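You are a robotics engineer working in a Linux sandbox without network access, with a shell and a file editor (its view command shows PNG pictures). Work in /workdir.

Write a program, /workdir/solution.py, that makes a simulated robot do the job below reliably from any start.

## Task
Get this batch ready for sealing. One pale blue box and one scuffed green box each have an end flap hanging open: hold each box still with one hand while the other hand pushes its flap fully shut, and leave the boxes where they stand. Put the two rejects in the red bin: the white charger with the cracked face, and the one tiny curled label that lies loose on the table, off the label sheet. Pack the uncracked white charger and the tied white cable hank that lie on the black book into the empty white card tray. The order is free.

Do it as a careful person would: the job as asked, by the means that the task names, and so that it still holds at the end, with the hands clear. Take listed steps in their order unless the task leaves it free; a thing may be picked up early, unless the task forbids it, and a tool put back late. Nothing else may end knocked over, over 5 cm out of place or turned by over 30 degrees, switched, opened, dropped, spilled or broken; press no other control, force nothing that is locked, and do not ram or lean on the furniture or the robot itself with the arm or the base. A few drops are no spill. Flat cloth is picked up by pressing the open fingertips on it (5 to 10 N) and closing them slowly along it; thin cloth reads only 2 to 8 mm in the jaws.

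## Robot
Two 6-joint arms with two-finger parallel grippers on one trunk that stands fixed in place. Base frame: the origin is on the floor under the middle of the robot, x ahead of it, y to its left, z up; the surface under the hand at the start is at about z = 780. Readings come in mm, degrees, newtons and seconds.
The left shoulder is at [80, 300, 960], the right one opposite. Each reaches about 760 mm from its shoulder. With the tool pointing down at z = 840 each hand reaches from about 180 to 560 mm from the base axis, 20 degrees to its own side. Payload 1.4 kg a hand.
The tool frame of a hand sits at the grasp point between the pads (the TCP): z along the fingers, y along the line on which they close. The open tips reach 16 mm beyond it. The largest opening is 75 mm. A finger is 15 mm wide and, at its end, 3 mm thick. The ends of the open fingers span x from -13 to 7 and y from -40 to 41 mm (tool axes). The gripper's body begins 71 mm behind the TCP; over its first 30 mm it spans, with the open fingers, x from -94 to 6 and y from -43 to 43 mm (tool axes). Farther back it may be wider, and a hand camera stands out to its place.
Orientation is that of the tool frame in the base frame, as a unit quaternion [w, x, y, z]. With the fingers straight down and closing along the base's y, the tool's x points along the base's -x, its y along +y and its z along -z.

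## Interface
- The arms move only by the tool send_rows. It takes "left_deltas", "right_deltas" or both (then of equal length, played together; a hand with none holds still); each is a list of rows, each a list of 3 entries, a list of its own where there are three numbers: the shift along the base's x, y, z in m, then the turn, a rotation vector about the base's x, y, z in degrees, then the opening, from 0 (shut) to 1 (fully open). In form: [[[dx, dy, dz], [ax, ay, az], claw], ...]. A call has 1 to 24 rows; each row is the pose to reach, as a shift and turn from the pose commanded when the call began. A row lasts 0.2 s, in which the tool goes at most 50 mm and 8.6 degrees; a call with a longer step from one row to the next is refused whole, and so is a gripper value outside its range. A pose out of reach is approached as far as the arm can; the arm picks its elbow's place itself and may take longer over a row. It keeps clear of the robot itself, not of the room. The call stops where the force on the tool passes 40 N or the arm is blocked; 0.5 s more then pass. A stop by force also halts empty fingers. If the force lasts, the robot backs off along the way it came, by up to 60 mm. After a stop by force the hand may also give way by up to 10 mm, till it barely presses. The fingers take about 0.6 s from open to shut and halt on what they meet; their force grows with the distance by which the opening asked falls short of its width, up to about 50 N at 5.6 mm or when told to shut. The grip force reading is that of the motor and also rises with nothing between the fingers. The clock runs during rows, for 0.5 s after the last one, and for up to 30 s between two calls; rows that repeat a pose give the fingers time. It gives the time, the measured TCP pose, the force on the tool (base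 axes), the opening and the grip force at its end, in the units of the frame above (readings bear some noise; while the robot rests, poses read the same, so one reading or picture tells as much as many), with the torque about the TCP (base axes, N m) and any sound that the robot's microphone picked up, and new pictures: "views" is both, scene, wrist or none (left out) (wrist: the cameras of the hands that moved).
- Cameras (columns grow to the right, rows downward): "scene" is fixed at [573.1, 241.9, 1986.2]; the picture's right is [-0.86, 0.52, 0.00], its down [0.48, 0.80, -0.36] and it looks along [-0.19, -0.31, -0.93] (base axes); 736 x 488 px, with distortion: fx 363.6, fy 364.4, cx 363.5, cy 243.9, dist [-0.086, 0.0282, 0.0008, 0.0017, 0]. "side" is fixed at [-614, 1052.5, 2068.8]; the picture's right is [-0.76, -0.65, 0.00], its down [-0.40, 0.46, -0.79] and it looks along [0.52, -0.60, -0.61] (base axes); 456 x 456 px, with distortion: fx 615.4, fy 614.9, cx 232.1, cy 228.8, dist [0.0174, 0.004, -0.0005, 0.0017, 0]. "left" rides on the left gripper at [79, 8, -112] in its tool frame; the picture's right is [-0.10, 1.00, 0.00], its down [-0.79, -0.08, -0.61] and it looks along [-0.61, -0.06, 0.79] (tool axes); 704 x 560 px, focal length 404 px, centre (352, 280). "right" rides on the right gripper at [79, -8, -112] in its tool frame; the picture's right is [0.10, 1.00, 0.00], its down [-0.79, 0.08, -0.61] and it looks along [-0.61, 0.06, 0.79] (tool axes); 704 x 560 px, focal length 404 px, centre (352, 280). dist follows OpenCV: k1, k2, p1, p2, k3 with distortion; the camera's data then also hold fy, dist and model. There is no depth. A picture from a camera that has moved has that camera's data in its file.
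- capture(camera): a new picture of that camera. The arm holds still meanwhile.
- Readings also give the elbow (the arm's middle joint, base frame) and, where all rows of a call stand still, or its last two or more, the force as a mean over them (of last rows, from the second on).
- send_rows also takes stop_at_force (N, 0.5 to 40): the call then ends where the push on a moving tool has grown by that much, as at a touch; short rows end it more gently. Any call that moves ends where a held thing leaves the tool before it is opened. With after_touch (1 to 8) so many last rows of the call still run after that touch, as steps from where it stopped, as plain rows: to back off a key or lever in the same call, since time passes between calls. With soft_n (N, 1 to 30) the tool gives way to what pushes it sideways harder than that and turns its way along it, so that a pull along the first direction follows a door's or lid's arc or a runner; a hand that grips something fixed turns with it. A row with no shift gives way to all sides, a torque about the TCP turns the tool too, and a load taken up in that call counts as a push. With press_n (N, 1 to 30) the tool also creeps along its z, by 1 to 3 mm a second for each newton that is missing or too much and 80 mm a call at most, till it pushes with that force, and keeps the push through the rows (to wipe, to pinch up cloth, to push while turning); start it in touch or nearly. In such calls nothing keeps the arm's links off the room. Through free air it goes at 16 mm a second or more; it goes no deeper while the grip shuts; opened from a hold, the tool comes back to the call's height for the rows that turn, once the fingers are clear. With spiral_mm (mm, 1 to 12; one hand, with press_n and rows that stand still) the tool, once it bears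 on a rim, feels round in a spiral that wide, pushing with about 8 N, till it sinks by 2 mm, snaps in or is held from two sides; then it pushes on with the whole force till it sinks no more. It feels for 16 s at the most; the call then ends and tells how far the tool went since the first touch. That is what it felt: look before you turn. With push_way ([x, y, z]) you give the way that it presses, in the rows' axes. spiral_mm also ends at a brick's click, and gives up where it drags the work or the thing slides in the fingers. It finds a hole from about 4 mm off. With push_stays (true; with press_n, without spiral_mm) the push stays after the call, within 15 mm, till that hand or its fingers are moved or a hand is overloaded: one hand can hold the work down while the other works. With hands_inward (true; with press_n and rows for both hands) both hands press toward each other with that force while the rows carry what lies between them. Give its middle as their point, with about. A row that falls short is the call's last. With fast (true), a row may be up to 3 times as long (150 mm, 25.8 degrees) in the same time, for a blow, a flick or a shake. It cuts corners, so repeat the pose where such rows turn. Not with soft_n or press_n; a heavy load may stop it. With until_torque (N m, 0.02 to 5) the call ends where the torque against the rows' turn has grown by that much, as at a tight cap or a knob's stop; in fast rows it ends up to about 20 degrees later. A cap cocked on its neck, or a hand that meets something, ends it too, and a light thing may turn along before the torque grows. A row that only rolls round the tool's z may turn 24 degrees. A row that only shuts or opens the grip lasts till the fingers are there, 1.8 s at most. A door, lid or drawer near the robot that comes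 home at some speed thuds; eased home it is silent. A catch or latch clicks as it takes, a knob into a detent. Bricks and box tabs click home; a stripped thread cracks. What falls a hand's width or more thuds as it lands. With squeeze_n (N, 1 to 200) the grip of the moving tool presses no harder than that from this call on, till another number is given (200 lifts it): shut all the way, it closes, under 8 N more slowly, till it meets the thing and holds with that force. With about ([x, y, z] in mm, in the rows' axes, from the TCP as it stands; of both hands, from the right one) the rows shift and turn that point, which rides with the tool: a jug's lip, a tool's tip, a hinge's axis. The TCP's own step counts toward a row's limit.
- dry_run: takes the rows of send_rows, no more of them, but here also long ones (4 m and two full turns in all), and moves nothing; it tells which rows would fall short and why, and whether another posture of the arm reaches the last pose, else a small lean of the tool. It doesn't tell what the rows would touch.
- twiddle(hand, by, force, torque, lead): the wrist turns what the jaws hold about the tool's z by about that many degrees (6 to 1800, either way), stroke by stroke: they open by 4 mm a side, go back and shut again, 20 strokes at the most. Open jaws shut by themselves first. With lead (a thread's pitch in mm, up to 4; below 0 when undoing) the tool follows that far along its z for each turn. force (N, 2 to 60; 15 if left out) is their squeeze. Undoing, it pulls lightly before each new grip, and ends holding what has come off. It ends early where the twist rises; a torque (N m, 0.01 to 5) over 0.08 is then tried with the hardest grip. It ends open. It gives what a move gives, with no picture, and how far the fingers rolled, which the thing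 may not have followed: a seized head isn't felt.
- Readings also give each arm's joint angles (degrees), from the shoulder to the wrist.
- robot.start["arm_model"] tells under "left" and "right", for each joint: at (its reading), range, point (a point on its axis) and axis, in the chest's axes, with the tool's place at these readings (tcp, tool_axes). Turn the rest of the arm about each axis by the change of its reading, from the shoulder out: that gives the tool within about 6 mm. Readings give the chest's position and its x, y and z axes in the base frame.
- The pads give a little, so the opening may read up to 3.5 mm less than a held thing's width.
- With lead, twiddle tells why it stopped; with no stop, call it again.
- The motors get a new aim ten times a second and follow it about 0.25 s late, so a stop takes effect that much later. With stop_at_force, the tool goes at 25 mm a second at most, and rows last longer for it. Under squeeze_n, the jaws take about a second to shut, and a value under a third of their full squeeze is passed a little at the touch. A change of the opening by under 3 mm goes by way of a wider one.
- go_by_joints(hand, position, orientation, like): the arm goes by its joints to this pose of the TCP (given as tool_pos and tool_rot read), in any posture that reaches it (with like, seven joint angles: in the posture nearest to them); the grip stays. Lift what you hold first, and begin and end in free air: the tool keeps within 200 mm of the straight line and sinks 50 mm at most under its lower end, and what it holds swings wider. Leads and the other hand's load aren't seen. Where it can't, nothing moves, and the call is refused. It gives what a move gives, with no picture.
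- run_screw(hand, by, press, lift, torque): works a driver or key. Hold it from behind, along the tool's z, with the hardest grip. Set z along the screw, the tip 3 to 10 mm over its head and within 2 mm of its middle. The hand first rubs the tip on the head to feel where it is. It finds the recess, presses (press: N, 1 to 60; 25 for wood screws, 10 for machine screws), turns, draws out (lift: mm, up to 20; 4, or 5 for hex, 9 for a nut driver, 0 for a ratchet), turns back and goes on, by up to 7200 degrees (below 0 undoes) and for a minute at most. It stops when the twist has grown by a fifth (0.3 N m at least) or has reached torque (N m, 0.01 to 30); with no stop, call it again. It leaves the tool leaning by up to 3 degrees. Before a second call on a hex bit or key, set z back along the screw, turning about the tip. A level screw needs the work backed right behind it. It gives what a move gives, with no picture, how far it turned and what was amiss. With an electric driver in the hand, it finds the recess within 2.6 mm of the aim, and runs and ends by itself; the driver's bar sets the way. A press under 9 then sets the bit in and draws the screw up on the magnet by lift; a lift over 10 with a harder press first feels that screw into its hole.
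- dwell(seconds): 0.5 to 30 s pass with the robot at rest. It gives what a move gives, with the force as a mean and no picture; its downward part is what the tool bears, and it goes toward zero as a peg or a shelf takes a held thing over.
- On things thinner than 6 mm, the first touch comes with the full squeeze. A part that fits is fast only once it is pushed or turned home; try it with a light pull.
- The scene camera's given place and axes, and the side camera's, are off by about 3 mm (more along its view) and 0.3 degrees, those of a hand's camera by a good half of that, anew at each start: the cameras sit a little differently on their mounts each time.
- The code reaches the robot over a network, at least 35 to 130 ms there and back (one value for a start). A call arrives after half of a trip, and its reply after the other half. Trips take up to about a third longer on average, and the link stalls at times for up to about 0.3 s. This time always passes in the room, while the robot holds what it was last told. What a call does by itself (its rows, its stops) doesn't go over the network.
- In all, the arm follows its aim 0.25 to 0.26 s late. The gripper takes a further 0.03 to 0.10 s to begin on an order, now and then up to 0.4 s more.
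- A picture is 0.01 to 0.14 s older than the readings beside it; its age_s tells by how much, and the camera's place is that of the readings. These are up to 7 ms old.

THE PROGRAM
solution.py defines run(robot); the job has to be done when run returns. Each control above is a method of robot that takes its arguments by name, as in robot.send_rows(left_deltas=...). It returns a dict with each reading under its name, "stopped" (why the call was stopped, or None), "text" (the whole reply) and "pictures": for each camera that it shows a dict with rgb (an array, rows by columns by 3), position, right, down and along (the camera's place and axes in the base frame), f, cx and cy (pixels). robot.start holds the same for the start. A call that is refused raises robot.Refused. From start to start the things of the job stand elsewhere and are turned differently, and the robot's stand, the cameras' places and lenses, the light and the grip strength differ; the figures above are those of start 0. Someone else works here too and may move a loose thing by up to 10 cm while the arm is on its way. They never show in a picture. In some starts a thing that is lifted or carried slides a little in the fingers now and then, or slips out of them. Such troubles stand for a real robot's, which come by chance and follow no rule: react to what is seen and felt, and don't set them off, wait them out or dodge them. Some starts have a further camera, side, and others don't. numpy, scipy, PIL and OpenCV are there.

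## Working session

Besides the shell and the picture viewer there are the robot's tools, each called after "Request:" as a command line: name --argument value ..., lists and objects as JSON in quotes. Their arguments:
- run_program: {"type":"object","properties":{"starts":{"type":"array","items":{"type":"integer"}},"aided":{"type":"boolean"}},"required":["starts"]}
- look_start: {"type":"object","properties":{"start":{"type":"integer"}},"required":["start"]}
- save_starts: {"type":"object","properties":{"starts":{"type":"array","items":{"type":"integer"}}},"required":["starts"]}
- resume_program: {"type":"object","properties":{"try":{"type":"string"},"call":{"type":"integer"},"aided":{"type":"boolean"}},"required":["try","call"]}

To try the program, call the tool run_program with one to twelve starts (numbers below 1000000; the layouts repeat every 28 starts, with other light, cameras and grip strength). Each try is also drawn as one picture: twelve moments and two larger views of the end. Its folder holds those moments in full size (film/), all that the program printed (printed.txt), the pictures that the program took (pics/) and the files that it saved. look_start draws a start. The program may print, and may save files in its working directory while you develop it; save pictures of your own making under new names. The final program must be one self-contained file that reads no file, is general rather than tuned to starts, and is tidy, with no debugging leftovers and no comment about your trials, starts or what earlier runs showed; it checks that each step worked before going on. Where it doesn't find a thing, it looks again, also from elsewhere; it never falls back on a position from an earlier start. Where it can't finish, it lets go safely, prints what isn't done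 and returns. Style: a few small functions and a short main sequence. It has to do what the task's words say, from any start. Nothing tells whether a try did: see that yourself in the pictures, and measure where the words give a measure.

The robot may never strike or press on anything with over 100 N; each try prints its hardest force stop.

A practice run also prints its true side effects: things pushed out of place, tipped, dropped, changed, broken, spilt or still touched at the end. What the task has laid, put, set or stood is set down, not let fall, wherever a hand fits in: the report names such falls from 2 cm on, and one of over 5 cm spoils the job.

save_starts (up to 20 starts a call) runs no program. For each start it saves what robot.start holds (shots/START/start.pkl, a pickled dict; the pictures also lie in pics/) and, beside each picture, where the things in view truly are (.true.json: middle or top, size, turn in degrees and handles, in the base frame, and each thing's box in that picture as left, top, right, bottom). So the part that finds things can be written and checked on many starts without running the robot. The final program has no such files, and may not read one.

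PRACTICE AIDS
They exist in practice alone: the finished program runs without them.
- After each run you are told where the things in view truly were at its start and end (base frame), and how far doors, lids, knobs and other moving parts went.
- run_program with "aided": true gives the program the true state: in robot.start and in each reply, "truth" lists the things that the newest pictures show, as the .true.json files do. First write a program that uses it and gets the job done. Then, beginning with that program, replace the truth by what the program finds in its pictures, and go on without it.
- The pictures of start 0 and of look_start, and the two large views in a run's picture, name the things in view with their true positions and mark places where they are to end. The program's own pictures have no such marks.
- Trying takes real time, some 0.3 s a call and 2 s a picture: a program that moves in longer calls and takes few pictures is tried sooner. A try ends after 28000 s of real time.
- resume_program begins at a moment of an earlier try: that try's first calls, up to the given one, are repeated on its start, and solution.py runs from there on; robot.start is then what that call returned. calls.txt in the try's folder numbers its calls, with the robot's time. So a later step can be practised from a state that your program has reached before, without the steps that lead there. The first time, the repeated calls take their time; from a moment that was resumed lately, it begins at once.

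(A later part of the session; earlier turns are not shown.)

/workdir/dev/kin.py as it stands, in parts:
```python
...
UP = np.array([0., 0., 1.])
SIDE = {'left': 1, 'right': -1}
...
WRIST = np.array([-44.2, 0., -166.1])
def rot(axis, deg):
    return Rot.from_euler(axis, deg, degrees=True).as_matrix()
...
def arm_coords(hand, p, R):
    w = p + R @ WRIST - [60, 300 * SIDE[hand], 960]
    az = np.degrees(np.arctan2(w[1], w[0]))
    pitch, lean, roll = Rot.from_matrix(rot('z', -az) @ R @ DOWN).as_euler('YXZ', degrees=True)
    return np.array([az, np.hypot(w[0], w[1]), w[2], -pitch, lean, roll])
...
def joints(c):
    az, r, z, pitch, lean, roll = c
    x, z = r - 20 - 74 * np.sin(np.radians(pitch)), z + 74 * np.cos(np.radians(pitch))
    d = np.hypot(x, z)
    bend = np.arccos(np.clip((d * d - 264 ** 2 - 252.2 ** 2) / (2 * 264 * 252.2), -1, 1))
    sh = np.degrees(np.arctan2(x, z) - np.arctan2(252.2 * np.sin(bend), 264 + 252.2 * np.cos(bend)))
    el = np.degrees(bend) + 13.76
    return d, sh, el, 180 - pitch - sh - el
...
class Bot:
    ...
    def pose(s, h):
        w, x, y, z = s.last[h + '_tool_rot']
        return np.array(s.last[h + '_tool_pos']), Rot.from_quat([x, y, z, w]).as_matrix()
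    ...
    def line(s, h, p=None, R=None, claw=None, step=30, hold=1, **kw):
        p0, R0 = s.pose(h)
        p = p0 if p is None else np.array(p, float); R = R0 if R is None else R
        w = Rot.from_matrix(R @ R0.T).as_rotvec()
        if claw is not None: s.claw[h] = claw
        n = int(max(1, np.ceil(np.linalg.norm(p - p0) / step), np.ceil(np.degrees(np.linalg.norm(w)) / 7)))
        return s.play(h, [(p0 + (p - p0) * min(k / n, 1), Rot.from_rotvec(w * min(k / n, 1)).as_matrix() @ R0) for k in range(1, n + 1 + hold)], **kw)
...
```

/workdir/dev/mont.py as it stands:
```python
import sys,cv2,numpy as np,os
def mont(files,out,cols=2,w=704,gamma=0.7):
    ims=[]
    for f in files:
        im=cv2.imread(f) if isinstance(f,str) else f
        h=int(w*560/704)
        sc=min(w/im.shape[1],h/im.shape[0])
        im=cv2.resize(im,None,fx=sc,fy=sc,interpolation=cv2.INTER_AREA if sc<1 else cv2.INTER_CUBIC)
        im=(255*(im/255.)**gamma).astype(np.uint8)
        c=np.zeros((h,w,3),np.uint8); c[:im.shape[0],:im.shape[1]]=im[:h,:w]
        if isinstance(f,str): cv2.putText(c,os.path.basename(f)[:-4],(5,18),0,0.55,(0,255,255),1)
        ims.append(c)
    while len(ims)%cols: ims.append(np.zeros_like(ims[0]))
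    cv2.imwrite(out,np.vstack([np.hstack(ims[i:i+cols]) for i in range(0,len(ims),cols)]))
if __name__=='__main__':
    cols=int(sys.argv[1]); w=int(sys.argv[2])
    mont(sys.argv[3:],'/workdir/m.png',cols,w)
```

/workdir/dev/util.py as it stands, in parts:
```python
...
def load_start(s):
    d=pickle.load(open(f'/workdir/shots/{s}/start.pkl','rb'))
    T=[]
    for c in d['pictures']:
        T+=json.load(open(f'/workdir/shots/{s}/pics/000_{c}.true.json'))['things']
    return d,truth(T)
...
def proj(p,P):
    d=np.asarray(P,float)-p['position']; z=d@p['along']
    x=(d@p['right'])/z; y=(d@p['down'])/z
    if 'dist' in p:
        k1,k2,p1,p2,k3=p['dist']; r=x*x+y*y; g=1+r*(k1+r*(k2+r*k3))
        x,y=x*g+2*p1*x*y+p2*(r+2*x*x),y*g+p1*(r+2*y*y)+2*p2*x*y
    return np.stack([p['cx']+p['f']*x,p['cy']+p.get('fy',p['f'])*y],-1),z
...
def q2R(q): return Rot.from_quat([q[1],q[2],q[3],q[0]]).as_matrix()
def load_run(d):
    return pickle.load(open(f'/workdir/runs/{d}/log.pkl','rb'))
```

View /workdir/m.png

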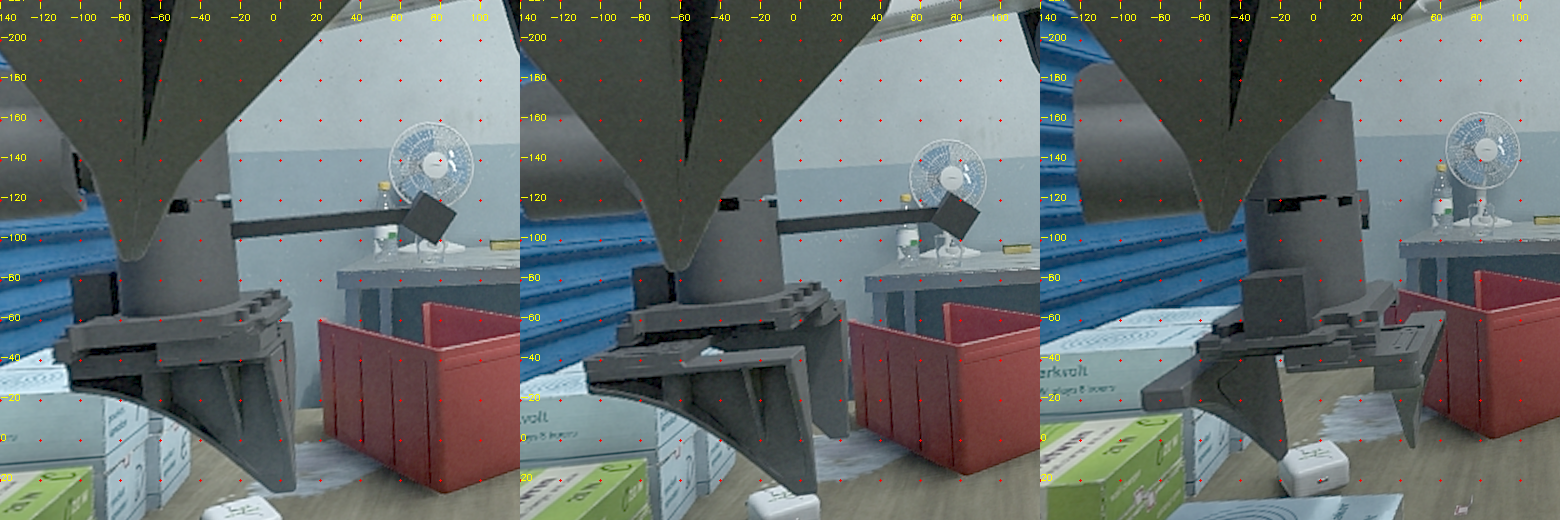

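```bash
cd /workdir; cat > dev/fit0.py <<'E'
import sys; sys.path.insert(0,'/workdir/dev')
from util import *
from kin import rot, SIDE
from scipy.ndimage import map_coordinates
SZ={'blue':(83,133,780,841),'green':(117,151,780,817),'book':(155,210,780,793),'tray':(109,122,780,807)}
def cuboid_edges(a,b,z0,z1):
    E=[]; lo=np.array([-a/2,-b/2,z0]); hi=np.array([a/2,b/2,z1]); I=np.eye(3)
    for k in range(3):
        i,j=(k+1)%3,(k+2)%3
        for si in(-1,1):
            for sj in(-1,1):
                A=lo.copy(); A[i]=hi[i] if si>0 else lo[i]; A[j]=hi[j] if sj>0 else lo[j]
                B=A.copy(); B[k]=hi[k]
                E.append((A,B,si*I[i],sj*I[j]))
    return E
def hand_parts(w):
    P=[]
    for s in(-1,1):
        P.append([[x,s*(w/2+t),z] for z,xs,T in((17,(-2,8),4),(-25,(-40,6),13),(-55,(-95,5),26)) for x in xs for t in(0,T)])
    P.append([[x,y,z] for x in(-95,6) for y in(-w/2-26,w/2+26) for z in(-52,-68)])
    P.append([[x,y,z] for x in(-95,7) for y in(-46,46) for z in(-60,-100)])
    return [np.array(p,float) for p in P]
def hand_mask(p,T,R,w):
    m=np.zeros(p['rgb'].shape[:2],np.uint8)
    for P in hand_parts(w):
        cv2.fillConvexPoly(m,cv2.convexHull(proj(p,P@R.T+T)[0].astype(np.int32)),1)
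    return cv2.dilate(m,np.ones((17,17),np.uint8))
def feats(rgb):
    L=np.log(rgb.astype(np.float32)+15)
    return np.stack([L.mean(-1),2*(L[...,2]-(L[...,0]+L[...,1])/2),2*(L[...,0]-L[...,1])],-1)
def moved(p,x,T):
    Q=Rot.from_rotvec(x[:3],degrees=True).as_matrix()
    return {**p,'position':Q@(p['position']-T)+T+x[3:6],**{k:Q@p[k] for k in('right','down','along')}}
def hidden(C,P,pose,size):
    a,b,z0,z1=size; Rz=rot('z',pose[2]); o=np.array([pose[0],pose[1],0])
    c=(C-o)@Rz; d=(P-o)@Rz-c
    t0=(np.array([-a/2,-b/2,z0])-c)/d; t1=(np.array([a/2,b/2,z1])-c)/d
    n=np.minimum(t0,t1).max(-1); f=np.maximum(t0,t1).min(-1)
    return (n<f)&(n<0.98)&(f>0)
OCC={'reject':(50,72,780,808),'charger':(50,72,793,821),'hank':(28,90,793,810),'bin':(150,235,780,905)}
def chunks(p,Tr,mask):
    out=[]
    for k,size in SZ.items():
        if k not in Tr: continue
        Rz=rot('z',Tr[k][2]); o=np.array([*Tr[k][:2],0])
        for A,B,n1,n2 in cuboid_edges(*size):
            if k=='book' and (n1[0]<0 or n2[0]<0): continue
            if k=='green' and (n1[1]<0 or n2[1]<0) and not (n1[2]>0 or n2[2]>0): continue
            A,B=Rz@A+o,Rz@B+o; v=p['position']-A
            if max(v@Rz@n1,v@Rz@n2)<0: continue
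            n=max(1,int(np.linalg.norm(B-A)/18))
            for i in range(n):
                t=(i+np.linspace(.1,.9,7))/n
                out.append((k,A+t[:,None]*(B-A)))
    P=np.array([c[1] for c in out]); K=np.array([c[0] for c in out])
    uv,z=proj(p,P); H,W=mask.shape
    ok=((z>30)&(uv[...,0]>3)&(uv[...,0]<W-3)&(uv[...,1]>3)&(uv[...,1]<H-3)).all(1)
    for k,size in {**SZ,**OCC}.items():
        if k in Tr: ok&=~(hidden(p['position'],P,Tr[k],size).any(1)&(K!=k))
    return P[ok],K[ok]
def sample(F,uv):
    s=uv.shape[:-1]; u=(uv.reshape(-1,2)-.5).astype(np.float32)
    n=len(u); pad=(-n)%1000; u=np.vstack([u,np.zeros((pad,2),np.float32)]).reshape(-1,1000,2)
    return cv2.remap(F,u,None,cv2.INTER_LINEAR,borderMode=cv2.BORDER_REPLICATE).reshape(n+pad,-1)[:n].reshape(*s,-1)
def normals(uv):
    t=uv[...,-1,:]-uv[...,0,:]; t/=np.linalg.norm(t,axis=-1,keepdims=True)
    return np.stack([-t[...,1],t[...,0]],-1)
def register(p,T,R,w,Tr,draw=None):
    F=feats(p['rgb']); mask=hand_mask(p,T,R,w); M=mask.astype(np.float32)
    P,K=chunks(p,Tr,mask)
    if len(P)<8: return None
    Fb=cv2.GaussianBlur(F,(0,0),2.5)
    best=(-1,None)
    g=np.arange(-8,8.1,.8)
    S=np.stack(np.meshgrid(g,g),-1).reshape(-1,2)*7
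    for roll in np.arange(-8,8.1,1.5):
        q=moved(p,np.r_[p['along']*roll,0,0,0],p['position'])
        for s in S/7:
            pass
        for a in g:
            qs=[moved(q,np.r_[p['right']*a+p['down']*b,0,0,0],T) for b in g]
            uv=np.array([proj(qq,P[:,::3])[0] for qq in qs]); n=normals(uv)[...,None,:]
            d=np.linalg.norm((sample(Fb,uv+3*n)-sample(Fb,uv-3*n)).mean(2),axis=-1)
            ok=sample(M,uv)[...,0].max(2)<.1
            sc=(np.where(ok,d/(d+.25),.2)).sum(1); i=sc.argmax()
            if sc[i]>best[0]: best=(sc[i],qs[i])
    q=best[1]
    Q=np.array([q[k] for k in('right','down','along')]).T@np.array([p[k] for k in('right','down','along')])
    x=np.r_[Rot.from_matrix(Q).as_rotvec(degrees=True),q['position']-(Q@(p['position']-T)+T)]
    Fs=cv2.GaussianBlur(F,(0,0),.8)
    for rng in (14,10,7,5,3,3):
        q=moved(p,x,T); P,K=chunks(q,Tr,mask); uv=proj(q,P)[0]; n=normals(uv)
        ok=sample(M,uv)[...,0].max(1)<.1; P,K,uv,n=P[ok],K[ok],uv[ok],n[ok]
        if len(P)<8: return None
        s=np.arange(-rng-1,rng+1.1,.5)
        pr=sample(Fs,uv[:,None]+s[None,:,None,None]*n[:,None,None,:]).mean(2)
        G=np.linalg.norm(pr[:,4:]-pr[:,:-4],axis=-1); s=s[2:-2]
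        i=(G*np.exp(-.5*(s/rng)**2)).argmax(1); off=s[i]; gs=G[np.arange(len(i)),i]
        tgt=(uv[:,3]*n).sum(1)+off
        wt=gs**2/(gs**2+.12**2)
        for it in range(3):
            f=lambda x:(proj(moved(p,x,T),P[:,3])[0]*n).sum(1)-tgt
            r=f(x); J=np.array([(f(x+e*1e-2)-r)/1e-2 for e in np.eye(6)]).T
            W=wt/(1+(r/(rng/4))**2)
            pri=np.diag([1/5**2]*3+[1/12**2]*3)
            H=J.T@(J*W[:,None])+pri
            x=x-np.linalg.solve(H,J.T@(W*r)+pri@x)
    r=f(x)
    im=p['rgb'][...,::-1].copy(); im[mask>0]//=2
    for u,rr in zip(proj(moved(p,x,T),P)[0],r): cv2.line(im,tuple(u[0].astype(int)),tuple(u[-1].astype(int)),(0,255,255) if abs(rr)<1.2 else (0,0,255),1)
    return x,np.sqrt(np.diag(np.linalg.inv(H))),np.mean(abs(r)<1.2),len(r),im
if __name__=='__main__':
    from mont import mont
    from kin import arm_coords
    np.set_printoptions(precision=1,suppress=True,linewidth=200)
    res=[]
    for s in (0,21,25):
        L=load_run(f'004_start{s}'); _,Tr=load_start(s); ims=[]
        for t,r in L:
            for h,p in r.get('pictures',{}).items():
                if h in SIDE:
                    T,R=np.array(r[h+'_tool_pos']),q2R(r[h+'_tool_rot'])
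                    o=register(p,T,R,r[h+'_width'],Tr)
                    if o is None: continue
                    ims.append(o[4])
                    if o[2]>.55 and o[1][3:].max()<3:
                        res.append((s,h,T,R,r[h+'_joint angles'],o[0],o[1]))
        if s==21: mont(ims[:12],'/workdir/m.png',4,440)
    pickle.dump(res,open('/workdir/dev/errs.pkl','wb'))
    for s,h,T,R,q,x,sd in sorted(res,key=lambda r:r[:2]):
        print(s,h[0],np.array(q)[[0,1,3,4,5,6]].round().astype(int),'base',x[:3],x[3:],'tool',x[:3]@R,x[3:]@R,'sd %.1f'%sd[3:].max())
E
time python3 dev/fit0.py
```

```text
0 l [ 0 27 93 60 90  0] base [-1.5 -3.1 -0.2] [-0.5  0.1  1.8] tool [ 1.5 -3.1  0.2] [ 0.5  0.1 -1.8] sd 0.8
0 l [-19  11 102  42  59 -49] base [-0.4 -3.2 -1. ] [-3.4  4.1 10.1] tool [-0.7 -2.8  1.7] [ -2.2   1.4 -11.1] sd 1.2
0 l [-19  15 112  28  59 -49] base [-0.3 -3.  -0.8] [-3.   4.4 10.5] tool [-0.8 -2.6  1.5] [ -2.6   1.9 -11.3] sd 1.1
0 l [-12  24  81  71  85 -54] base [-1.2 -2.3 -0.1] [1.7 2.6 5.6] tool [-0.6 -2.5  0.2] [-0.1  3.1 -5.6] sd 1.0
0 l [-12  27  89  61  85 -54] base [-1.2 -2.3 -0.2] [1.4 2.8 5.2] tool [-0.6 -2.5  0.2] [ 0.3  3.  -5.2] sd 1.0
0 l [-15  35  69  70  90   5] base [-0.7 -2.6 -0.2] [ 0.4 -0.5  5.5] tool [ 1.6 -2.2  0.1] [-0.8 -0.7 -5.4] sd 2.2
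0 l [ 16   7 112  29  82 -13] base [-1.4 -1.6 -1. ] [-1.7  0.2  7.1] tool [ 0.9 -2.1  0.6] [-2.6 -0.7 -6.8] sd 0.7
0 l [ 15  35  75  62  74 -62] base [-1.9 -1.6 -0.5] [ 0.4 -1.   4.8] tool [-0.9 -2.2  0.9] [-2.5  0.2 -4.2] sd 0.5
0 l [ 37  13 110  47  75 -54] base [-2.5 -0.4 -0.5] [-1.4 -4.4  4.6] tool [-0.3 -2.5  0.7] [-5.7 -1.3 -3. ] sd 0.3
0 l [ 37  17 117  35  75 -54] base [-2.6 -0.  -1.4] [-1.6 -2.   5.5] tool [ 0.3 -2.6  1.4] [-3.8 -1.5 -4.5] sd 0.2
0 l [ 33  12  98  64  70 -74] base [-2.2 -0.9 -0.4] [-1.  -5.3  4.7] tool [-1.2 -1.8  1. ] [-6.7  0.6 -2.4] sd 0.7
0 l [ 33  14 106  54  70 -74] base [-2.1 -1.  -0.4] [-1.1 -4.6  5.2] tool [-1.3 -1.7  0.9] [-6.3  0.4 -3.1] sd 0.5
0 l [ 42  36  76  43  84 -10] base [-1.9 -0.6 -0.9] [-2.6 -1.6  3. ] tool [ 0.9 -1.8  0.6] [-1.1 -3.  -2.8] sd 0.7
0 l [46 41 65 53 92  4] base [-2.1 -0.1 -0.8] [-2.9 -2.1  1.5] tool [ 1.7 -1.5  0.2] [ 0.2 -3.4 -1.8] sd 0.7
0 r [ 20  17  86  48  74 -28] base [-2.   1.9  0.9] [-1.6 -3.8 -5.7] tool [-0.7  2.8 -0.7] [ 6.4 -1.   2.8] sd 0.6
0 r [25 40 54 78 91 12] base [-1.7  2.4  1.5] [ 0.9 -4.7 -2.2] tool [ 0.9  2.8 -1.6] [ 0.4 -4.8  2.1] sd 0.6
0 r [57 17 86 46 99 14] base [-3.8  0.9  1.1] [ 5.2 -8.  -8.5] tool [ 1.4  3.1 -2.2] [ 5.6 -9.4  6.6] sd 0.6
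0 r [57 16 98 34 99 14] base [-3.8  1.   1.4] [ 4.7 -8.2 -7.3] tool [ 1.2  3.2 -2.5] [ 5.4 -9.3  5.2] sd 0.7
0 r [54 29 71 78 90  1] base [-2.9  1.2  1.6] [ 5.  -6.9 -0.3] tool [ 0.7  3.  -1.7] [ 2.6 -8.1  0.2] sd 0.8
0 r [54 29 82 66 90  1] base [-5.4 -0.1  1.9] [ 2.4 -5.5  1.7] tool [ 3.2  4.3 -2.1] [ 2.9 -5.2 -1.8] sd 1.1
0 r [-10  21  83  57  69 -45] base [-0.2  2.5  1.4] [-2.2  4.1 -4.5] tool [-1.9  2.1 -0.5] [1.4 4.5 4.4] sd 0.8
0 r [-10  15  88  54  72 -38] base [-0.2  2.6  1.4] [-1.2  4.8 -5.3] tool [-1.7  2.3 -0.7] [1.3 4.7 5.3] sd 0.9
0 r [ 11  14  90  52  59 -50] base [-1.3  2.   1. ] [-0.8 -2.9 -5.5] tool [-1.7  1.9  0.1] [ 5.8 -0.3  2.4] sd 0.6
21 l [ 0 27 93 60 91  0] base [ 2.5  0.6 -7.3] [ 1.  -0.4  3.9] tool [-2.5  0.6  7.3] [-1.  -0.4 -3.9] sd 1.2
21 l [ -3  27  95  43 116  60] base [ 3.1  3.2 -6.4] [-6.8 -6.7  7.5] tool [-0.4 -1.5  7.7] [  3.9   3.4 -10.9] sd 3.0
21 l [-30  42  60  62  65 -56] base [ 5.1 -0.7 -5.6] [-2.1 -2.3 -0.5] tool [-1.4  2.   7.3] [ 0.8 -3.   0.1] sd 1.7
21 l [  7  14 106  36  87  -7] base [ 5.1 -0.8 -5.4] [ 0.8 -0.   2.5] tool [-2.4  0.4  7.1] [-1.8  0.2 -1.9] sd 0.5
21 l [  4  36  67  72  85 -50] base [ 3.7 -1.1 -6.9] [ 2.2 -3.7  5.5] tool [-2.1  2.2  7.2] [-5.  -0.4 -4.9] sd 0.8
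21 l [ 34  14 106  54  93  28] base [ 3.1 -0.8 -6.6] [ 3.3 -1.5  6.7] tool [-2.4 -0.4  6.9] [-4.2 -1.2 -6.2] sd 0.9
21 l [ 34  18 114  41  93  29] base [ 3.7  0.3 -6.2] [ 1.2 -3.5 10.9] tool [-2.8  0.7  6.7] [ -3.   -3.5 -10.5] sd 1.0
21 l [32 19 95 64 95 61] base [ 3.1 -0.8 -7.1] [ 0.5 -3.8  3.9] tool [-1.7 -2.2  7.3] [ 1.1 -3.5 -4. ] sd 0.4
21 l [ 32  23 101  53  95  61] base [ 2.9 -0.7 -7. ] [-0.2 -3.2  3.7] tool [-1.5 -2.   7.2] [ 1.4 -2.7 -3.8] sd 0.4
21 l [ 35  52  38  71  86 -14] base [ 4.  -3.3 -5.5] [ 5.1 -2.7  0.2] tool [-2.9  0.8  7. ] [-5.1  2.1  1.7] sd 0.7
21 l [ 36  58  38  55  78 -20] base [ 4.1 -4.5 -4.4] [ 5.1 -2.4 -1.2] tool [-2.8  1.3  6.9] [-3.4  3.1  3.5] sd 0.8
21 r [ 35  40  49  79 102  45] base [-3.9  2.5  0.1] [ 4.2 -8.3 -2.7] tool [ 4.1  1.7 -1.3] [-4.8 -7.3  4.3] sd 0.8
21 r [ 21  49  39  76  62 -60] base [-3.2  3.6  0.1] [-2.  -5.4 -8.3] tool [-2.8  3.5  1.6] [9.1 1.7 4.1] sd 0.7
21 r [ 49  42  52  62  70 -36] base [-4.6  1.6 -0.6] [  5.3 -12.2  -9.2] tool [-1.   4.6  1.4] [15.1 -5.5  1.5] sd 0.8
21 r [ 49  41  64  50  70 -36] base [-4.6  1.7 -0.5] [  4.9 -12.9  -8.5] tool [-1.1  4.6  1.4] [15.4 -5.1  0.5] sd 0.8
21 r [ 57  42  47  72 106  37] base [-4.6  1.  -0.1] [  9.2 -13.6  -3.8] tool [ 3.8  2.4 -1.6] [ -2.6 -15.7   5.5] sd 0.5
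21 r [ 57  41  66  55 106  38] base [-4.7  1.2  0. ] [  8.3 -15.1  -3.7] tool [ 3.7  2.5 -1.7] [ -1.6 -16.8   5.1] sd 0.3
21 r [17 36 53 80 95 24] base [-2.9  3.7  0.3] [ 2.1 -2.8 -2.1] tool [ 3.3  3.3 -1. ] [-1.9 -2.5  2.6] sd 1.1
21 r [ 22  26  74  52  77 -22] base [-3.1  3.4 -0.7] [ 1.1 -6.2 -8.9] tool [-0.   4.6  0.9] [ 7.9 -5.1  5.6] sd 0.5
25 l [ 2 41 53 80 96 48] base [-0.2 -2.7 -1.2] [-0.3  2.5  1. ] tool [ 2.2 -1.7  0.9] [-1.8  2.  -0.7] sd 1.4
25 l [ 2 42 66 66 96 48] base [-0.5 -1.6 -1.1] [4.2 3.7 2.3] tool [ 1.6 -0.7  0.8] [-5.9 -0.5 -1.4] sd 1.9
25 l [-19  34  76  59  69 -60] base [ 0.8 -2.8 -1.3] [3.4 2.3 6.7] tool [-1.8 -1.5  2.2] [-3.6  4.  -5.8] sd 1.3
25 l [40 20 84 61 93  7] base [-2.  -1.6 -1.3] [ 0.8 -5.1  4. ] tool [ 1.1 -2.5  1. ] [-4.4 -3.8 -3. ] sd 0.7
25 l [40 20 96 47 93  8] base [-1.4 -1.2 -1.4] [ 0.9 -4.8  6.7] tool [ 0.9 -1.8  1.2] [-5.1 -3.5 -5.5] sd 0.9
25 l [ 32  32  76  58  65 -62] base [-1.2 -2.6 -1.1] [ -0.2 -10.5   4.6] tool [-1.9 -0.9  2.3] [-11.4   1.1   1. ] sd 0.9
25 l [ 32  35  84  48  65 -62] base [-1.2 -2.7 -1.2] [ 0.1 -8.4  5.1] tool [-1.9 -1.   2.4] [-9.8  1.1 -0.4] sd 0.9
25 r [16 39 58 58 94  9] base [0.6 0.3 0.6] [ 0.2 -3.5 -3.8] tool [-0.8  0.3 -0.2] [ 1.8 -3.5  3.3] sd 1.5
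25 r [ 47  37  63  69 105  49] base [0.5 1.9 0.7] [ 1.6 -5.5 -2.2] tool [-0.5  1.9 -0.6] [-1.2 -5.3  2.8] sd 0.6
25 r [ 46  36  77  57 105  49] base [0.1 1.7 0.4] [ 0.5 -4.4 -2.6] tool [-0.1  1.6 -0.5] [ 0.1 -4.3  2.8] sd 0.5
25 r [ 46  22  78  54 109  34] base [-0.1  1.3  0.5] [ 2.9 -4.  -5.3] tool [-0.3  1.3 -0.4] [ 0.9 -4.4  5.7] sd 0.6
25 r [ 48  22  90  41 109  34] base [-0.   1.2  0.7] [ 3.8 -5.1 -3.9] tool [-0.5  1.2 -0.5] [-0.4 -5.6  4.8] sd 0.4
25 r [ -7  32  64  75  86 -31] base [1.3 0.1 0.3] [ 1.8 -0.2 -2.7] tool [-1.3 -0.4 -0.1] [-1.1 -0.9  2.9] sd 1.6
25 r [  9  50  36  83  76 -51] base [1.  0.5 0.3] [ 1.9 -1.7 -2.2] tool [-1.  -0.6  0. ] [ 1.2 -2.5  1.9] sd 0.5
real	0m25.838s
user	0m25.761s
sys	0m0.188s
```

View /workdir/m.png

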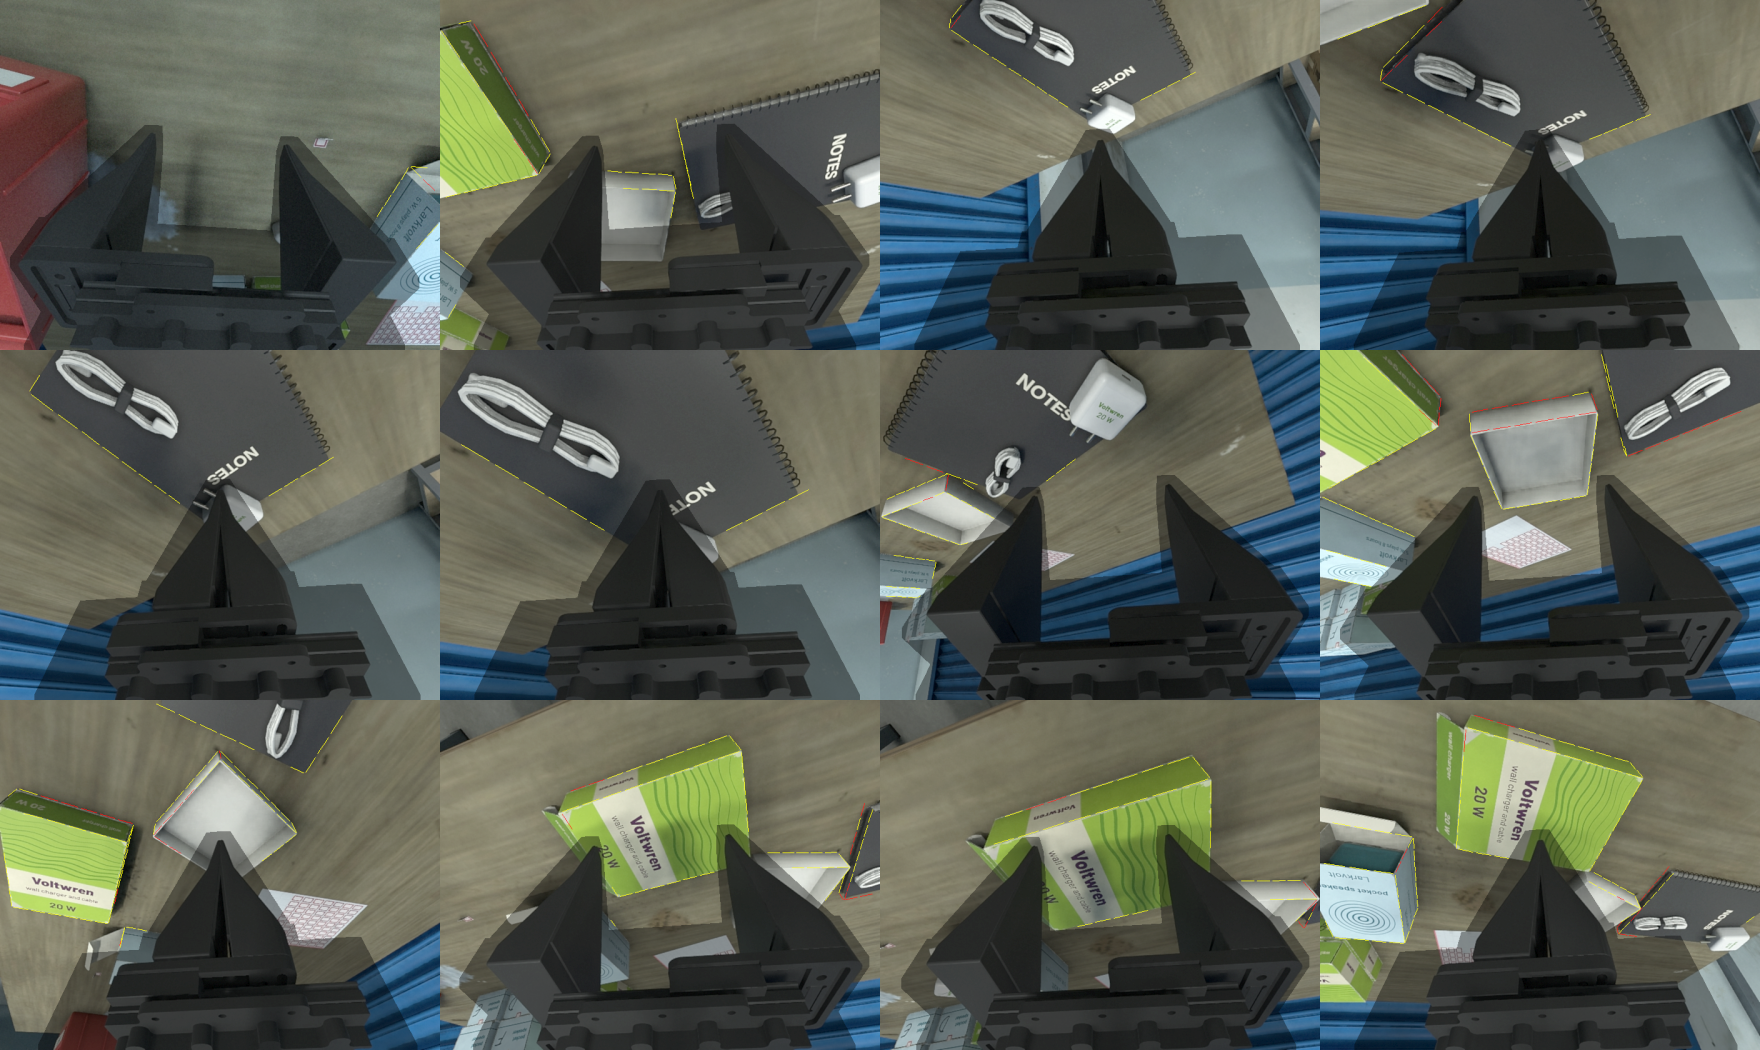

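```bash
cd /workdir; cat > dev/errfit.py <<'E'
import sys; sys.path.insert(0,'/workdir/dev')
from util import *
from kin import *
np.set_printoptions(precision=1,suppress=True,linewidth=200)
res=pickle.load(open('/workdir/dev/errs.pkl','rb'))
def axes(h,T,R):
    c=arm_coords(h,T,R); d,sh,el,wr=joints(c); Rz=rot('z',c[0]); B=np.array([60,300*SIDE[h],960.])
    S=B+Rz@[20,0,0]; E=S+Rz@[264*np.sin(np.radians(sh)),0,264*np.cos(np.radians(sh))]
    W=T+R@WRIST; A=Rz@rot('y',-c[3]); J5=W+A@[0,0,74]; y=Rz[:,1]
    return [(B,UP),(S,y),(E,y),(J5,y),(W,A[:,0]),(W,R[:,2])]
def basis(h,T,R,kind):
    ax=axes(h,T,R); cols=[]
    J=[np.r_[a,np.radians(1)*np.cross(a,T-p)] for p,a in ax]
    if 'j' in kind: cols+=J
    if 't' in kind: cols+=[np.r_[0,0,0,R[:,i]] for i in range(3)]
    if 'T' in kind: cols+=[np.r_[R[:,i],0,0,0] for i in range(2)]
    if 'b' in kind: cols+=[np.r_[0,0,0,e] for e in np.eye(3)]
    if 'B' in kind: cols+=[np.r_[e,np.radians(1)*np.cross(e,T-ax[0][0])] for e in np.eye(3)[:2]]
    if 'g' in kind:
        G=T+R@[-44,0,-110]
        cols+=[j*np.cross(G-p,-UP)@a/400 for j,(p,a) in list(zip(J,ax))[1:5]]
    return np.array(cols).T
for kind in ('j','jt','jb','jtb','jtT','jtTb','jtTbB','jtTbBg'):
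    print(kind)
    for key in sorted({r[:2] for r in res}):
        D=[r for r in res if r[:2]==key and r[6][3:].max()<1.3]
        w=np.array([3,3,3,1,1,1.])
        A=np.vstack([basis(r[1],r[2],r[3],kind)*w[:,None] for r in D]); y=np.concatenate([r[5]*w for r in D])
        W=np.ones(len(y))
        for i in range(5):
            x=np.linalg.solve(A.T@(A*W[:,None])+np.eye(A.shape[1])*.03,A.T@(W*y)); e=(y-A@x); W=1/(1+(e/2)**2)
        e=e.reshape(-1,6)/w
        print('  ',key,len(D),'rot %.2f pos %.2f'%(np.median(np.linalg.norm(e[:,:3],axis=1)),np.median(np.linalg.norm(e[:,3:],axis=1))),x if kind in('j','jt','jb','jtTb') else '')
E
python3 dev/errfit.py
```

```text
j
   (0, 'left') 13 rot 0.33 pos 3.52 [ 0.4 -2.   1.5 -1.4 -1.7  0.7]
   (0, 'right') 9 rot 0.31 pos 4.20 [-0.3  2.2 -2.6  3.5 -0.3 -2. ]
   (21, 'left') 9 rot 0.75 pos 3.85 [-1.9  1.3 -2.8  2.2  2.9  5.2]
   (21, 'right') 8 rot 0.36 pos 5.63 [-0.7  3.7 -5.8  6.5 -1.5 -1. ]
   (25, 'left') 4 rot 0.53 pos 2.40 [-0.8 -1.4  1.3 -2.2 -0.   0.6]
   (25, 'right') 5 rot 0.22 pos 1.63 [-1.1  0.3  0.   0.2  1.6 -1.3]
jt
   (0, 'left') 13 rot 0.31 pos 3.74 [ 0.3 -1.7  2.1 -2.3 -1.6  0.6 -0.3  0.2 -4.1]
   (0, 'right') 9 rot 0.33 pos 3.56 [-0.3  1.2 -0.3  2.3 -0.3 -2.  -6.3 -1.6 -0.9]
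   (21, 'left') 9 rot 0.66 pos 2.54 [-1.6  1.4 -1.8  0.8  2.9  5.5  1.7 -3.7 -5.7]
   (21, 'right') 8 rot 0.42 pos 3.95 [-0.7  2.7 -1.3  3.1 -1.5 -1.  -8.6 -0.8 -9.4]
   (25, 'left') 4 rot 0.55 pos 1.54 [-0.8 -1.8  2.  -2.5 -0.   0.5 -1.9  1.7  0.2]
   (25, 'right') 5 rot 0.21 pos 1.25 [-0.8  0.3 -0.3  0.6  1.5 -0.9 -1.3 -2.   2.2]
jb
   (0, 'left') 13 rot 0.31 pos 1.91 [ 0.6  0.1  0.4 -2.3 -1.7  0.9 -8.   1.7  6.4]
   (0, 'right') 9 rot 0.32 pos 1.92 [-0.1  0.2  0.9  2.  -0.4 -1.8  9.   4.2  3.1]
   (21, 'left') 9 rot 0.46 pos 2.13 [ -0.    1.3  -1.7   0.9   2.6   7.   -4.9 -12.4   4.9]
   (21, 'right') 8 rot 0.24 pos 1.36 [ 0.6  0.   1.3  3.1 -1.9  0.3 17.5  0.8  4. ]
   (25, 'left') 4 rot 0.55 pos 2.33 [-0.9 -1.4  1.5 -2.4  0.   0.4  0.8  0.8  0.8]
   (25, 'right') 5 rot 0.20 pos 1.27 [-0.7 -0.4  1.   0.1  1.5 -0.9  4.3  0.4 -0.6]
jtb
   (0, 'left') 13 rot 0.30 pos 1.85 
   (0, 'right') 9 rot 0.31 pos 1.28 
   (21, 'left') 9 rot 0.52 pos 1.42 
   (21, 'right') 8 rot 0.23 pos 1.36 
   (25, 'left') 4 rot 0.49 pos 1.23 
   (25, 'right') 5 rot 0.18 pos 0.89 
jtT
   (0, 'left') 13 rot 0.31 pos 3.86 
   (0, 'right') 9 rot 0.31 pos 3.37 
   (21, 'left') 9 rot 0.40 pos 2.90 
   (21, 'right') 8 rot 0.24 pos 4.01 
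   (25, 'left') 4 rot 0.25 pos 1.72 
   (25, 'right') 5 rot 0.21 pos 1.20 
jtTb
   (0, 'left') 13 rot 0.31 pos 1.85 [ 0.5  0.1  0.6 -2.4 -1.7  0.8 -0.6  1.3 -4.2 -0.1 -0.  -8.   1.   3.1]
   (0, 'right') 9 rot 0.28 pos 1.23 [-0.2  0.5 -0.   3.  -0.2 -1.9 -2.1  2.7 -3.1  0.3 -0.3 10.5  1.7 -2.3]
   (21, 'left') 9 rot 0.41 pos 1.38 [-0.3  1.2 -0.6 -0.3  2.4  6.8  0.8 -0.9 -5.3 -0.4  0.1 -2.  -9.8  3.8]
   (21, 'right') 8 rot 0.22 pos 1.37 [ 0.5 -0.   1.   3.5 -1.9  0.1 -0.8  1.6 -0.9 -0.1  0.  17.2  1.3  0.9]
   (25, 'left') 4 rot 0.23 pos 1.30 [-0.9 -0.5  0.8 -3.  -0.4  0.4 -2.7  2.9  0.1 -0.2  0.6 -5.9  5.1  2.1]
   (25, 'right') 5 rot 0.20 pos 0.88 [-0.8 -0.5  0.5  0.5  1.5 -1.   1.  -2.   4.   0.1  0.2  2.5  2.4  0.5]
jtTbB
   (0, 'left') 13 rot 0.26 pos 0.83 
   (0, 'right') 9 rot 0.24 pos 1.30 
   (21, 'left') 9 rot 0.33 pos 1.40 
   (21, 'right') 8 rot 0.22 pos 1.37 
   (25, 'left') 4 rot 0.22 pos 1.37 
   (25, 'right') 5 rot 0.20 pos 0.74 
jtTbBgTraceback (most recent call last):
  File "/workdir/dev/errfit.py", line 28, in <module>
    A=np.vstack([basis(r[1],r[2],r[3],kind)*w[:,None] for r in D]); y=np.concatenate([r[5]*w for r in D])
                 ~~~~~^^^^^^^^^^^^^^^^^^^^^
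  File "/workdir/dev/errfit.py", line 21, in basis
    cols+=[j*np.cross(G-p,-UP)@a/400 for j,(p,a) in list(zip(J,ax))[1:5]]
           ~^~~~~~~~~~~~~~~~~~
ValueError: operands could not be broadcast together with shapes (6,) (3,) 
```

```bash
cd /workdir; cat > dev/shape.py <<'E'
import sys; sys.path.insert(0,'/workdir/dev')
from fit0 import *
from errfit2 import predict
def views(s,h):
    L=load_run(f'004_start{s}'); _,Tr=load_start(s)
    for t,r in L:
        if h in r.get('pictures',{}):
            p=r['pictures'][h]; T,R=np.array(r[h+'_tool_pos']),q2R(r[h+'_tool_rot'])
            yield moved(p,predict(s,h,T,R),T),Tr,T,R,r[h+'_width']
def plane(p,pose,o,u,v,half,res,grid=10,size=360):
    n=np.arange(-half,half,res); A,B=np.meshgrid(n,n)
    P=(np.array(o)+A[...,None]*np.array(u)+B[...,None]*np.array(v))@rot('z',pose[2]).T+[*pose[:2],0]
    uv,_=proj(p,P); im=cv2.remap(p['rgb'],uv[...,0].astype('f4')-.5,uv[...,1].astype('f4')-.5,cv2.INTER_CUBIC)[...,::-1]
    im=(255*(im/255.)**.8).astype(np.uint8).copy()
    for a in np.arange(-half//grid*grid,half,grid):
        for b in np.arange(-half//grid*grid,half,grid): cv2.circle(im,(int((a+half)/res),int((b+half)/res)),1 if a and b else 2,(0,0,255) if a and b else (0,255,255),-1)
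    return im
def best(s,h,k,z,n=1):
    c=[]
    for p,Tr,T,R,w in views(s,h):
        P=np.array([*Tr[k][:2],z]); uv,d=proj(p,P); v=p['position']-P
        if d>0 and 70<uv[0]<630 and 50<uv[1]<230: c.append((-v[2]/np.linalg.norm(v),len(c),p,Tr[k]))
    return [x[2:] for x in sorted(c)[:n]]
if __name__=='__main__':
    ims=[]
    for s,h,k,z in((0,'left','charger',819),(21,'left','charger',819),(25,'left','charger',819),(0,'right','reject',806),(0,'left','hank',805),(21,'left','hank',805),(25,'left','hank',805),(25,'right','reject',806)):
        for p,pose in best(s,h,k,z): ims.append(plane(p,pose,[0,0,z],[1,0,0],[0,-1,0],60,1/3))
    while len(ims)%4: ims.append(ims[0]*0)
    cv2.imwrite('/workdir/m.png',np.vstack([np.hstack(ims[i:i+4]) for i in range(0,len(ims),4)]))
E
python3 - <<'E'
s=open('/workdir/dev/errfit.py').read()
s=s[:s.index("for kind in")]
s+='''
def predict(s,h,T,R,kind='jtbB'):
    D=[r for r in res if r[:2]==(s,h) and r[6][3:].max()<1.7]
    w=np.array([3,3,3,1,1,1.])
    A=np.vstack([basis(r[1],r[2],r[3],kind)*w[:,None] for r in D]); y=np.concatenate([r[5]*w for r in D]); W=np.ones(len(y))
    for i in range(5):
        x=np.linalg.solve(A.T@(A*W[:,None])+np.eye(A.shape[1])*.1,A.T@(W*y)); e=(y-A@x); W=1/(1+(e/2)**2)
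    return basis(h,T,R,kind)@x
'''
open('/workdir/dev/errfit2.py','w').write(s)
E
python3 dev/shape.py
```

```text
(no output)
```

View /workdir/m.png

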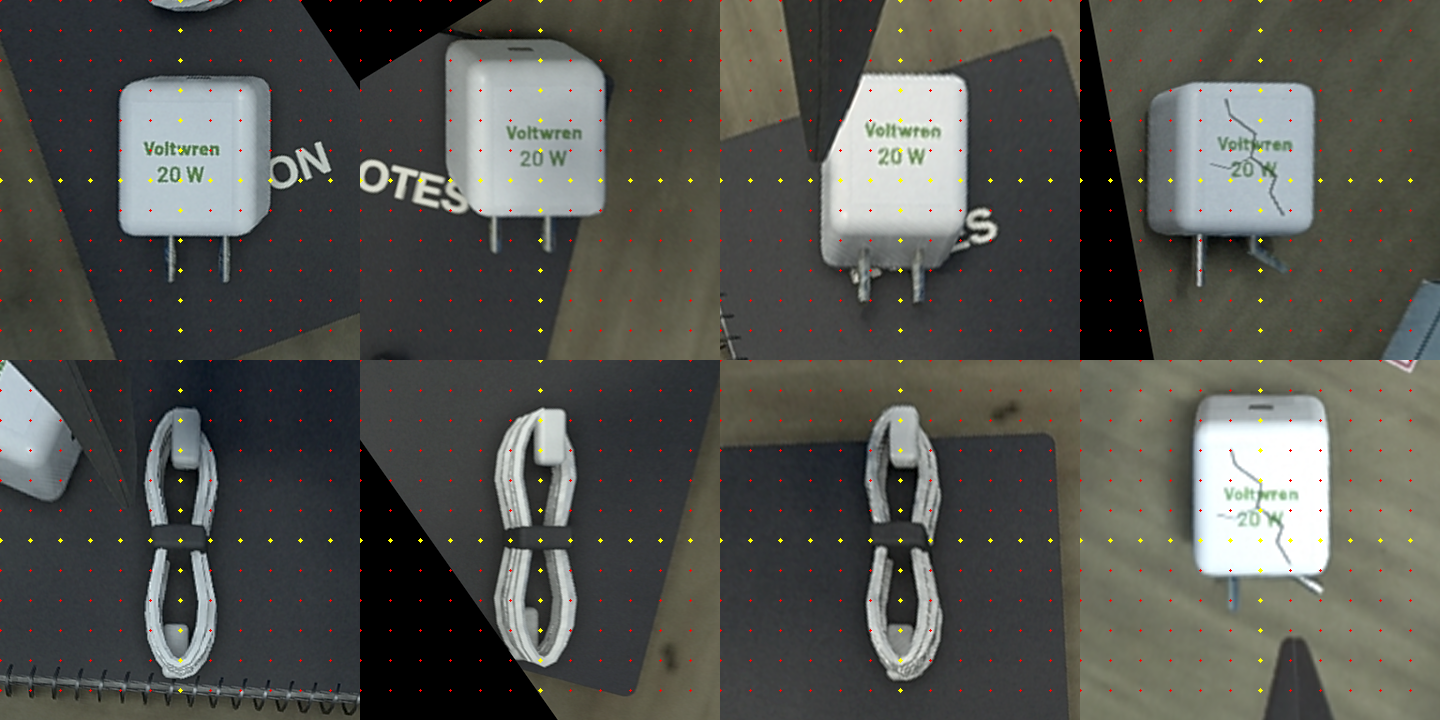

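```bash
cd /workdir; cat > dev/shape2.py <<'E'
from shape import *
from mont import mont
BIN=[[(-75,117.5,905),(75,117.5,905),(75,-117.5,905),(-75,-117.5,905),(-75,117.5,905)],[(-70,112,780),(70,112,780),(70,-85,780),(-70,-85,780),(-70,112,780)],[(70,112,780),(75,117.5,905)],[(-70,112,780),(-75,117.5,905)],[(-70,-85,780),(-72,-117.5,845),(72,-117.5,845),(70,-85,780)],[(-72,-117.5,845),(-75,-117.5,905)],[(72,-117.5,845),(75,-117.5,905)]]
ims=[]
for s in (0,21,25):
    c=0
    for p,Tr,T,R,w in views(s,'right'):
        uv,z=proj(p,np.array([*Tr['bin'][:2],840]))
        if z>50 and 40<uv[0]<660 and 0<uv[1]<400 and c<3:
            im=p['rgb'][...,::-1].copy(); c+=1
            for l in BIN:
                P=np.array(l,float)@rot('z',Tr['bin'][2]).T+[*Tr['bin'][:2],0]
                cv2.polylines(im,[proj(p,P)[0].astype(np.int32)],False,(0,255,255),1)
            ims.append(im)
print(len(ims))
mont(ims[:6],'/workdir/m.png',3,560)
E
cd dev; python3 shape2.py
```

```text
6
```

View /workdir/m.png

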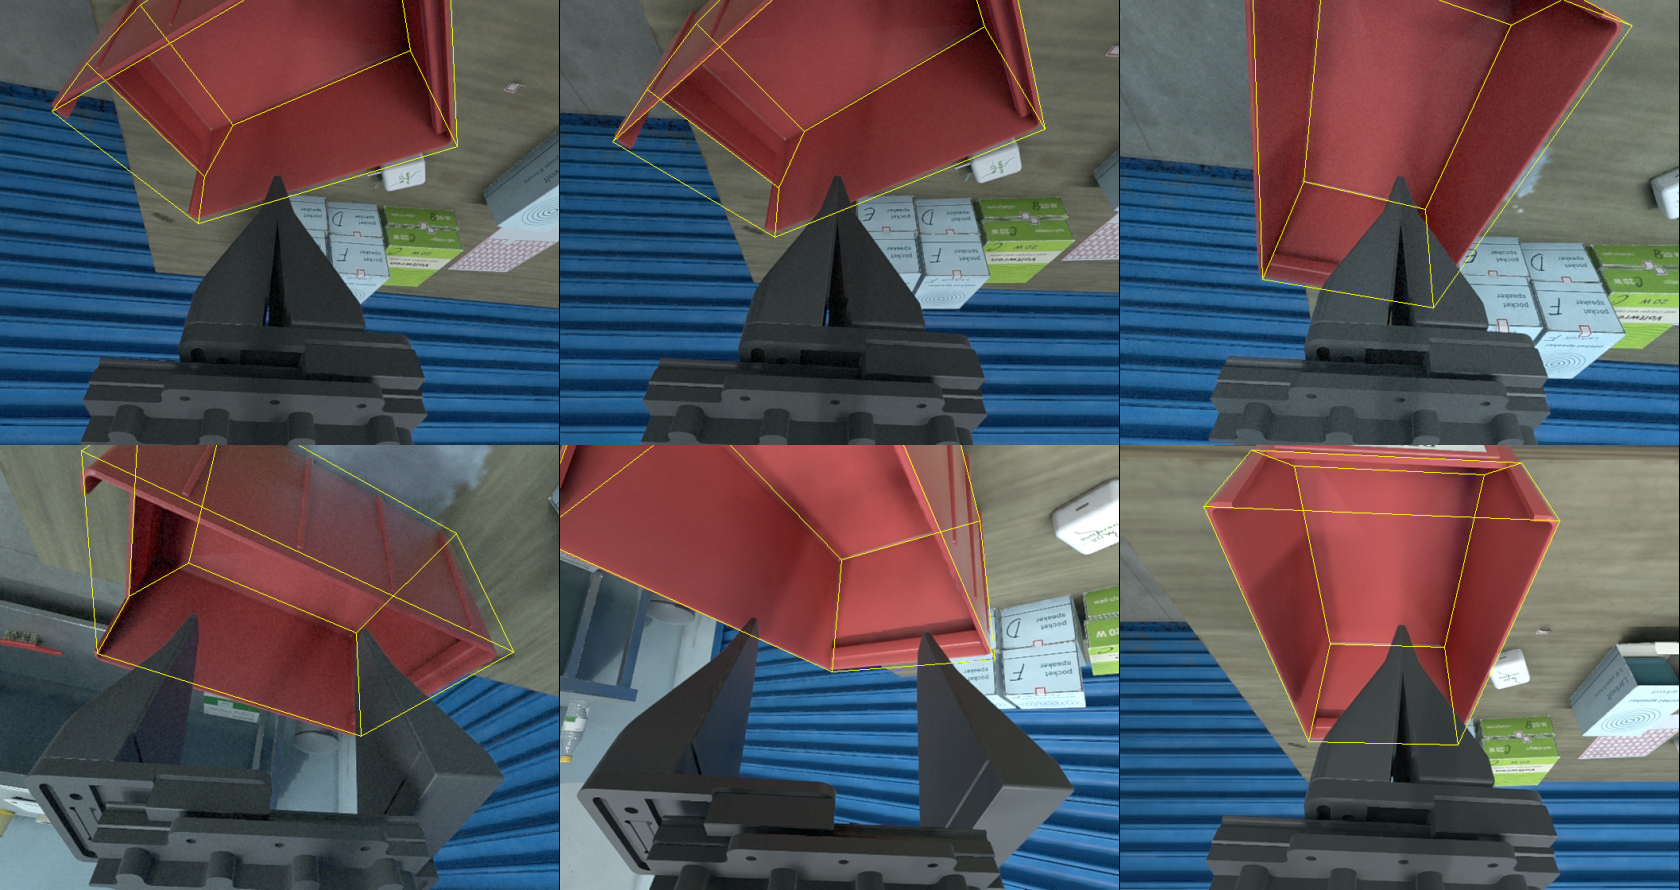

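Request:
save_starts --starts '[40,41,42,43,44,45,46,47,48,49,50,51,52,53,54,55,56,57,58,59]'

```text
shots/40: start.pkl, pics/000_scene.true.json, pics/000_right.true.json, pics/000_left.true.json, pics/000_side.true.json
shots/41: start.pkl, pics/000_scene.true.json, pics/000_right.true.json, pics/000_left.true.json, pics/000_side.true.json
shots/42: start.pkl, pics/000_scene.true.json, pics/000_right.true.json, pics/000_left.true.json, pics/000_side.true.json
shots/43: start.pkl, pics/000_scene.true.json, pics/000_right.true.json, pics/000_left.true.json, pics/000_side.true.json
shots/44: start.pkl, pics/000_scene.true.json, pics/000_right.true.json, pics/000_left.true.json, pics/000_side.true.json
start 45: the simulator could not run this start; take another
shots/46: start.pkl, pics/000_scene.true.json, pics/000_right.true.json, pics/000_left.true.json, pics/000_side.true.json
shots/47: start.pkl, pics/000_scene.true.json, pics/000_right.true.json, pics/000_left.true.json, pics/000_side.true.json
shots/48: start.pkl, pics/000_scene.true.json, pics/000_right.true.json, pics/000_left.true.json, pics/000_side.true.json
shots/49: start.pkl, pics/000_scene.true.json, pics/000_right.true.json, pics/000_left.true.json, pics/000_side.true.json
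shots/50: start.pkl, pics/000_scene.true.json, pics/000_right.true.json, pics/000_left.true.json, pics/000_side.true.json
shots/51: start.pkl, pics/000_scene.true.json, pics/000_right.true.json, pics/000_left.true.json, pics/000_side.true.json
shots/52: start.pkl, pics/000_scene.true.json, pics/000_right.true.json, pics/000_left.true.json, pics/000_side.true.json
shots/53: start.pkl, pics/000_scene.true.json, pics/000_right.true.json, pics/000_left.true.json, pics/000_side.true.json
shots/54: start.pkl, pics/000_scene.true.json, pics/000_right.true.json, pics/000_left.true.json, pics/000_side.true.json
shots/55: start.pkl, pics/000_scene.true.json, pics/000_right.true.json, pics/000_left.true.json, pics/000_side.true.json
shots/56: start.pkl, pics/000_scene.true.json, pics/000_right.true.json, pics/000_left.true.json, pics/000_side.true.json
shots/57: start.pkl, pics/000_scene.true.json, pics/000_right.true.json, pics/000_left.true.json, pics/000_side.true.json
shots/58: start.pkl, pics/000_scene.true.json, pics/000_right.true.json, pics/000_left.true.json, pics/000_side.true.json
shots/59: start.pkl, pics/000_scene.true.json, pics/000_right.true.json, pics/000_left.true.json, pics/000_side.true.json
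```

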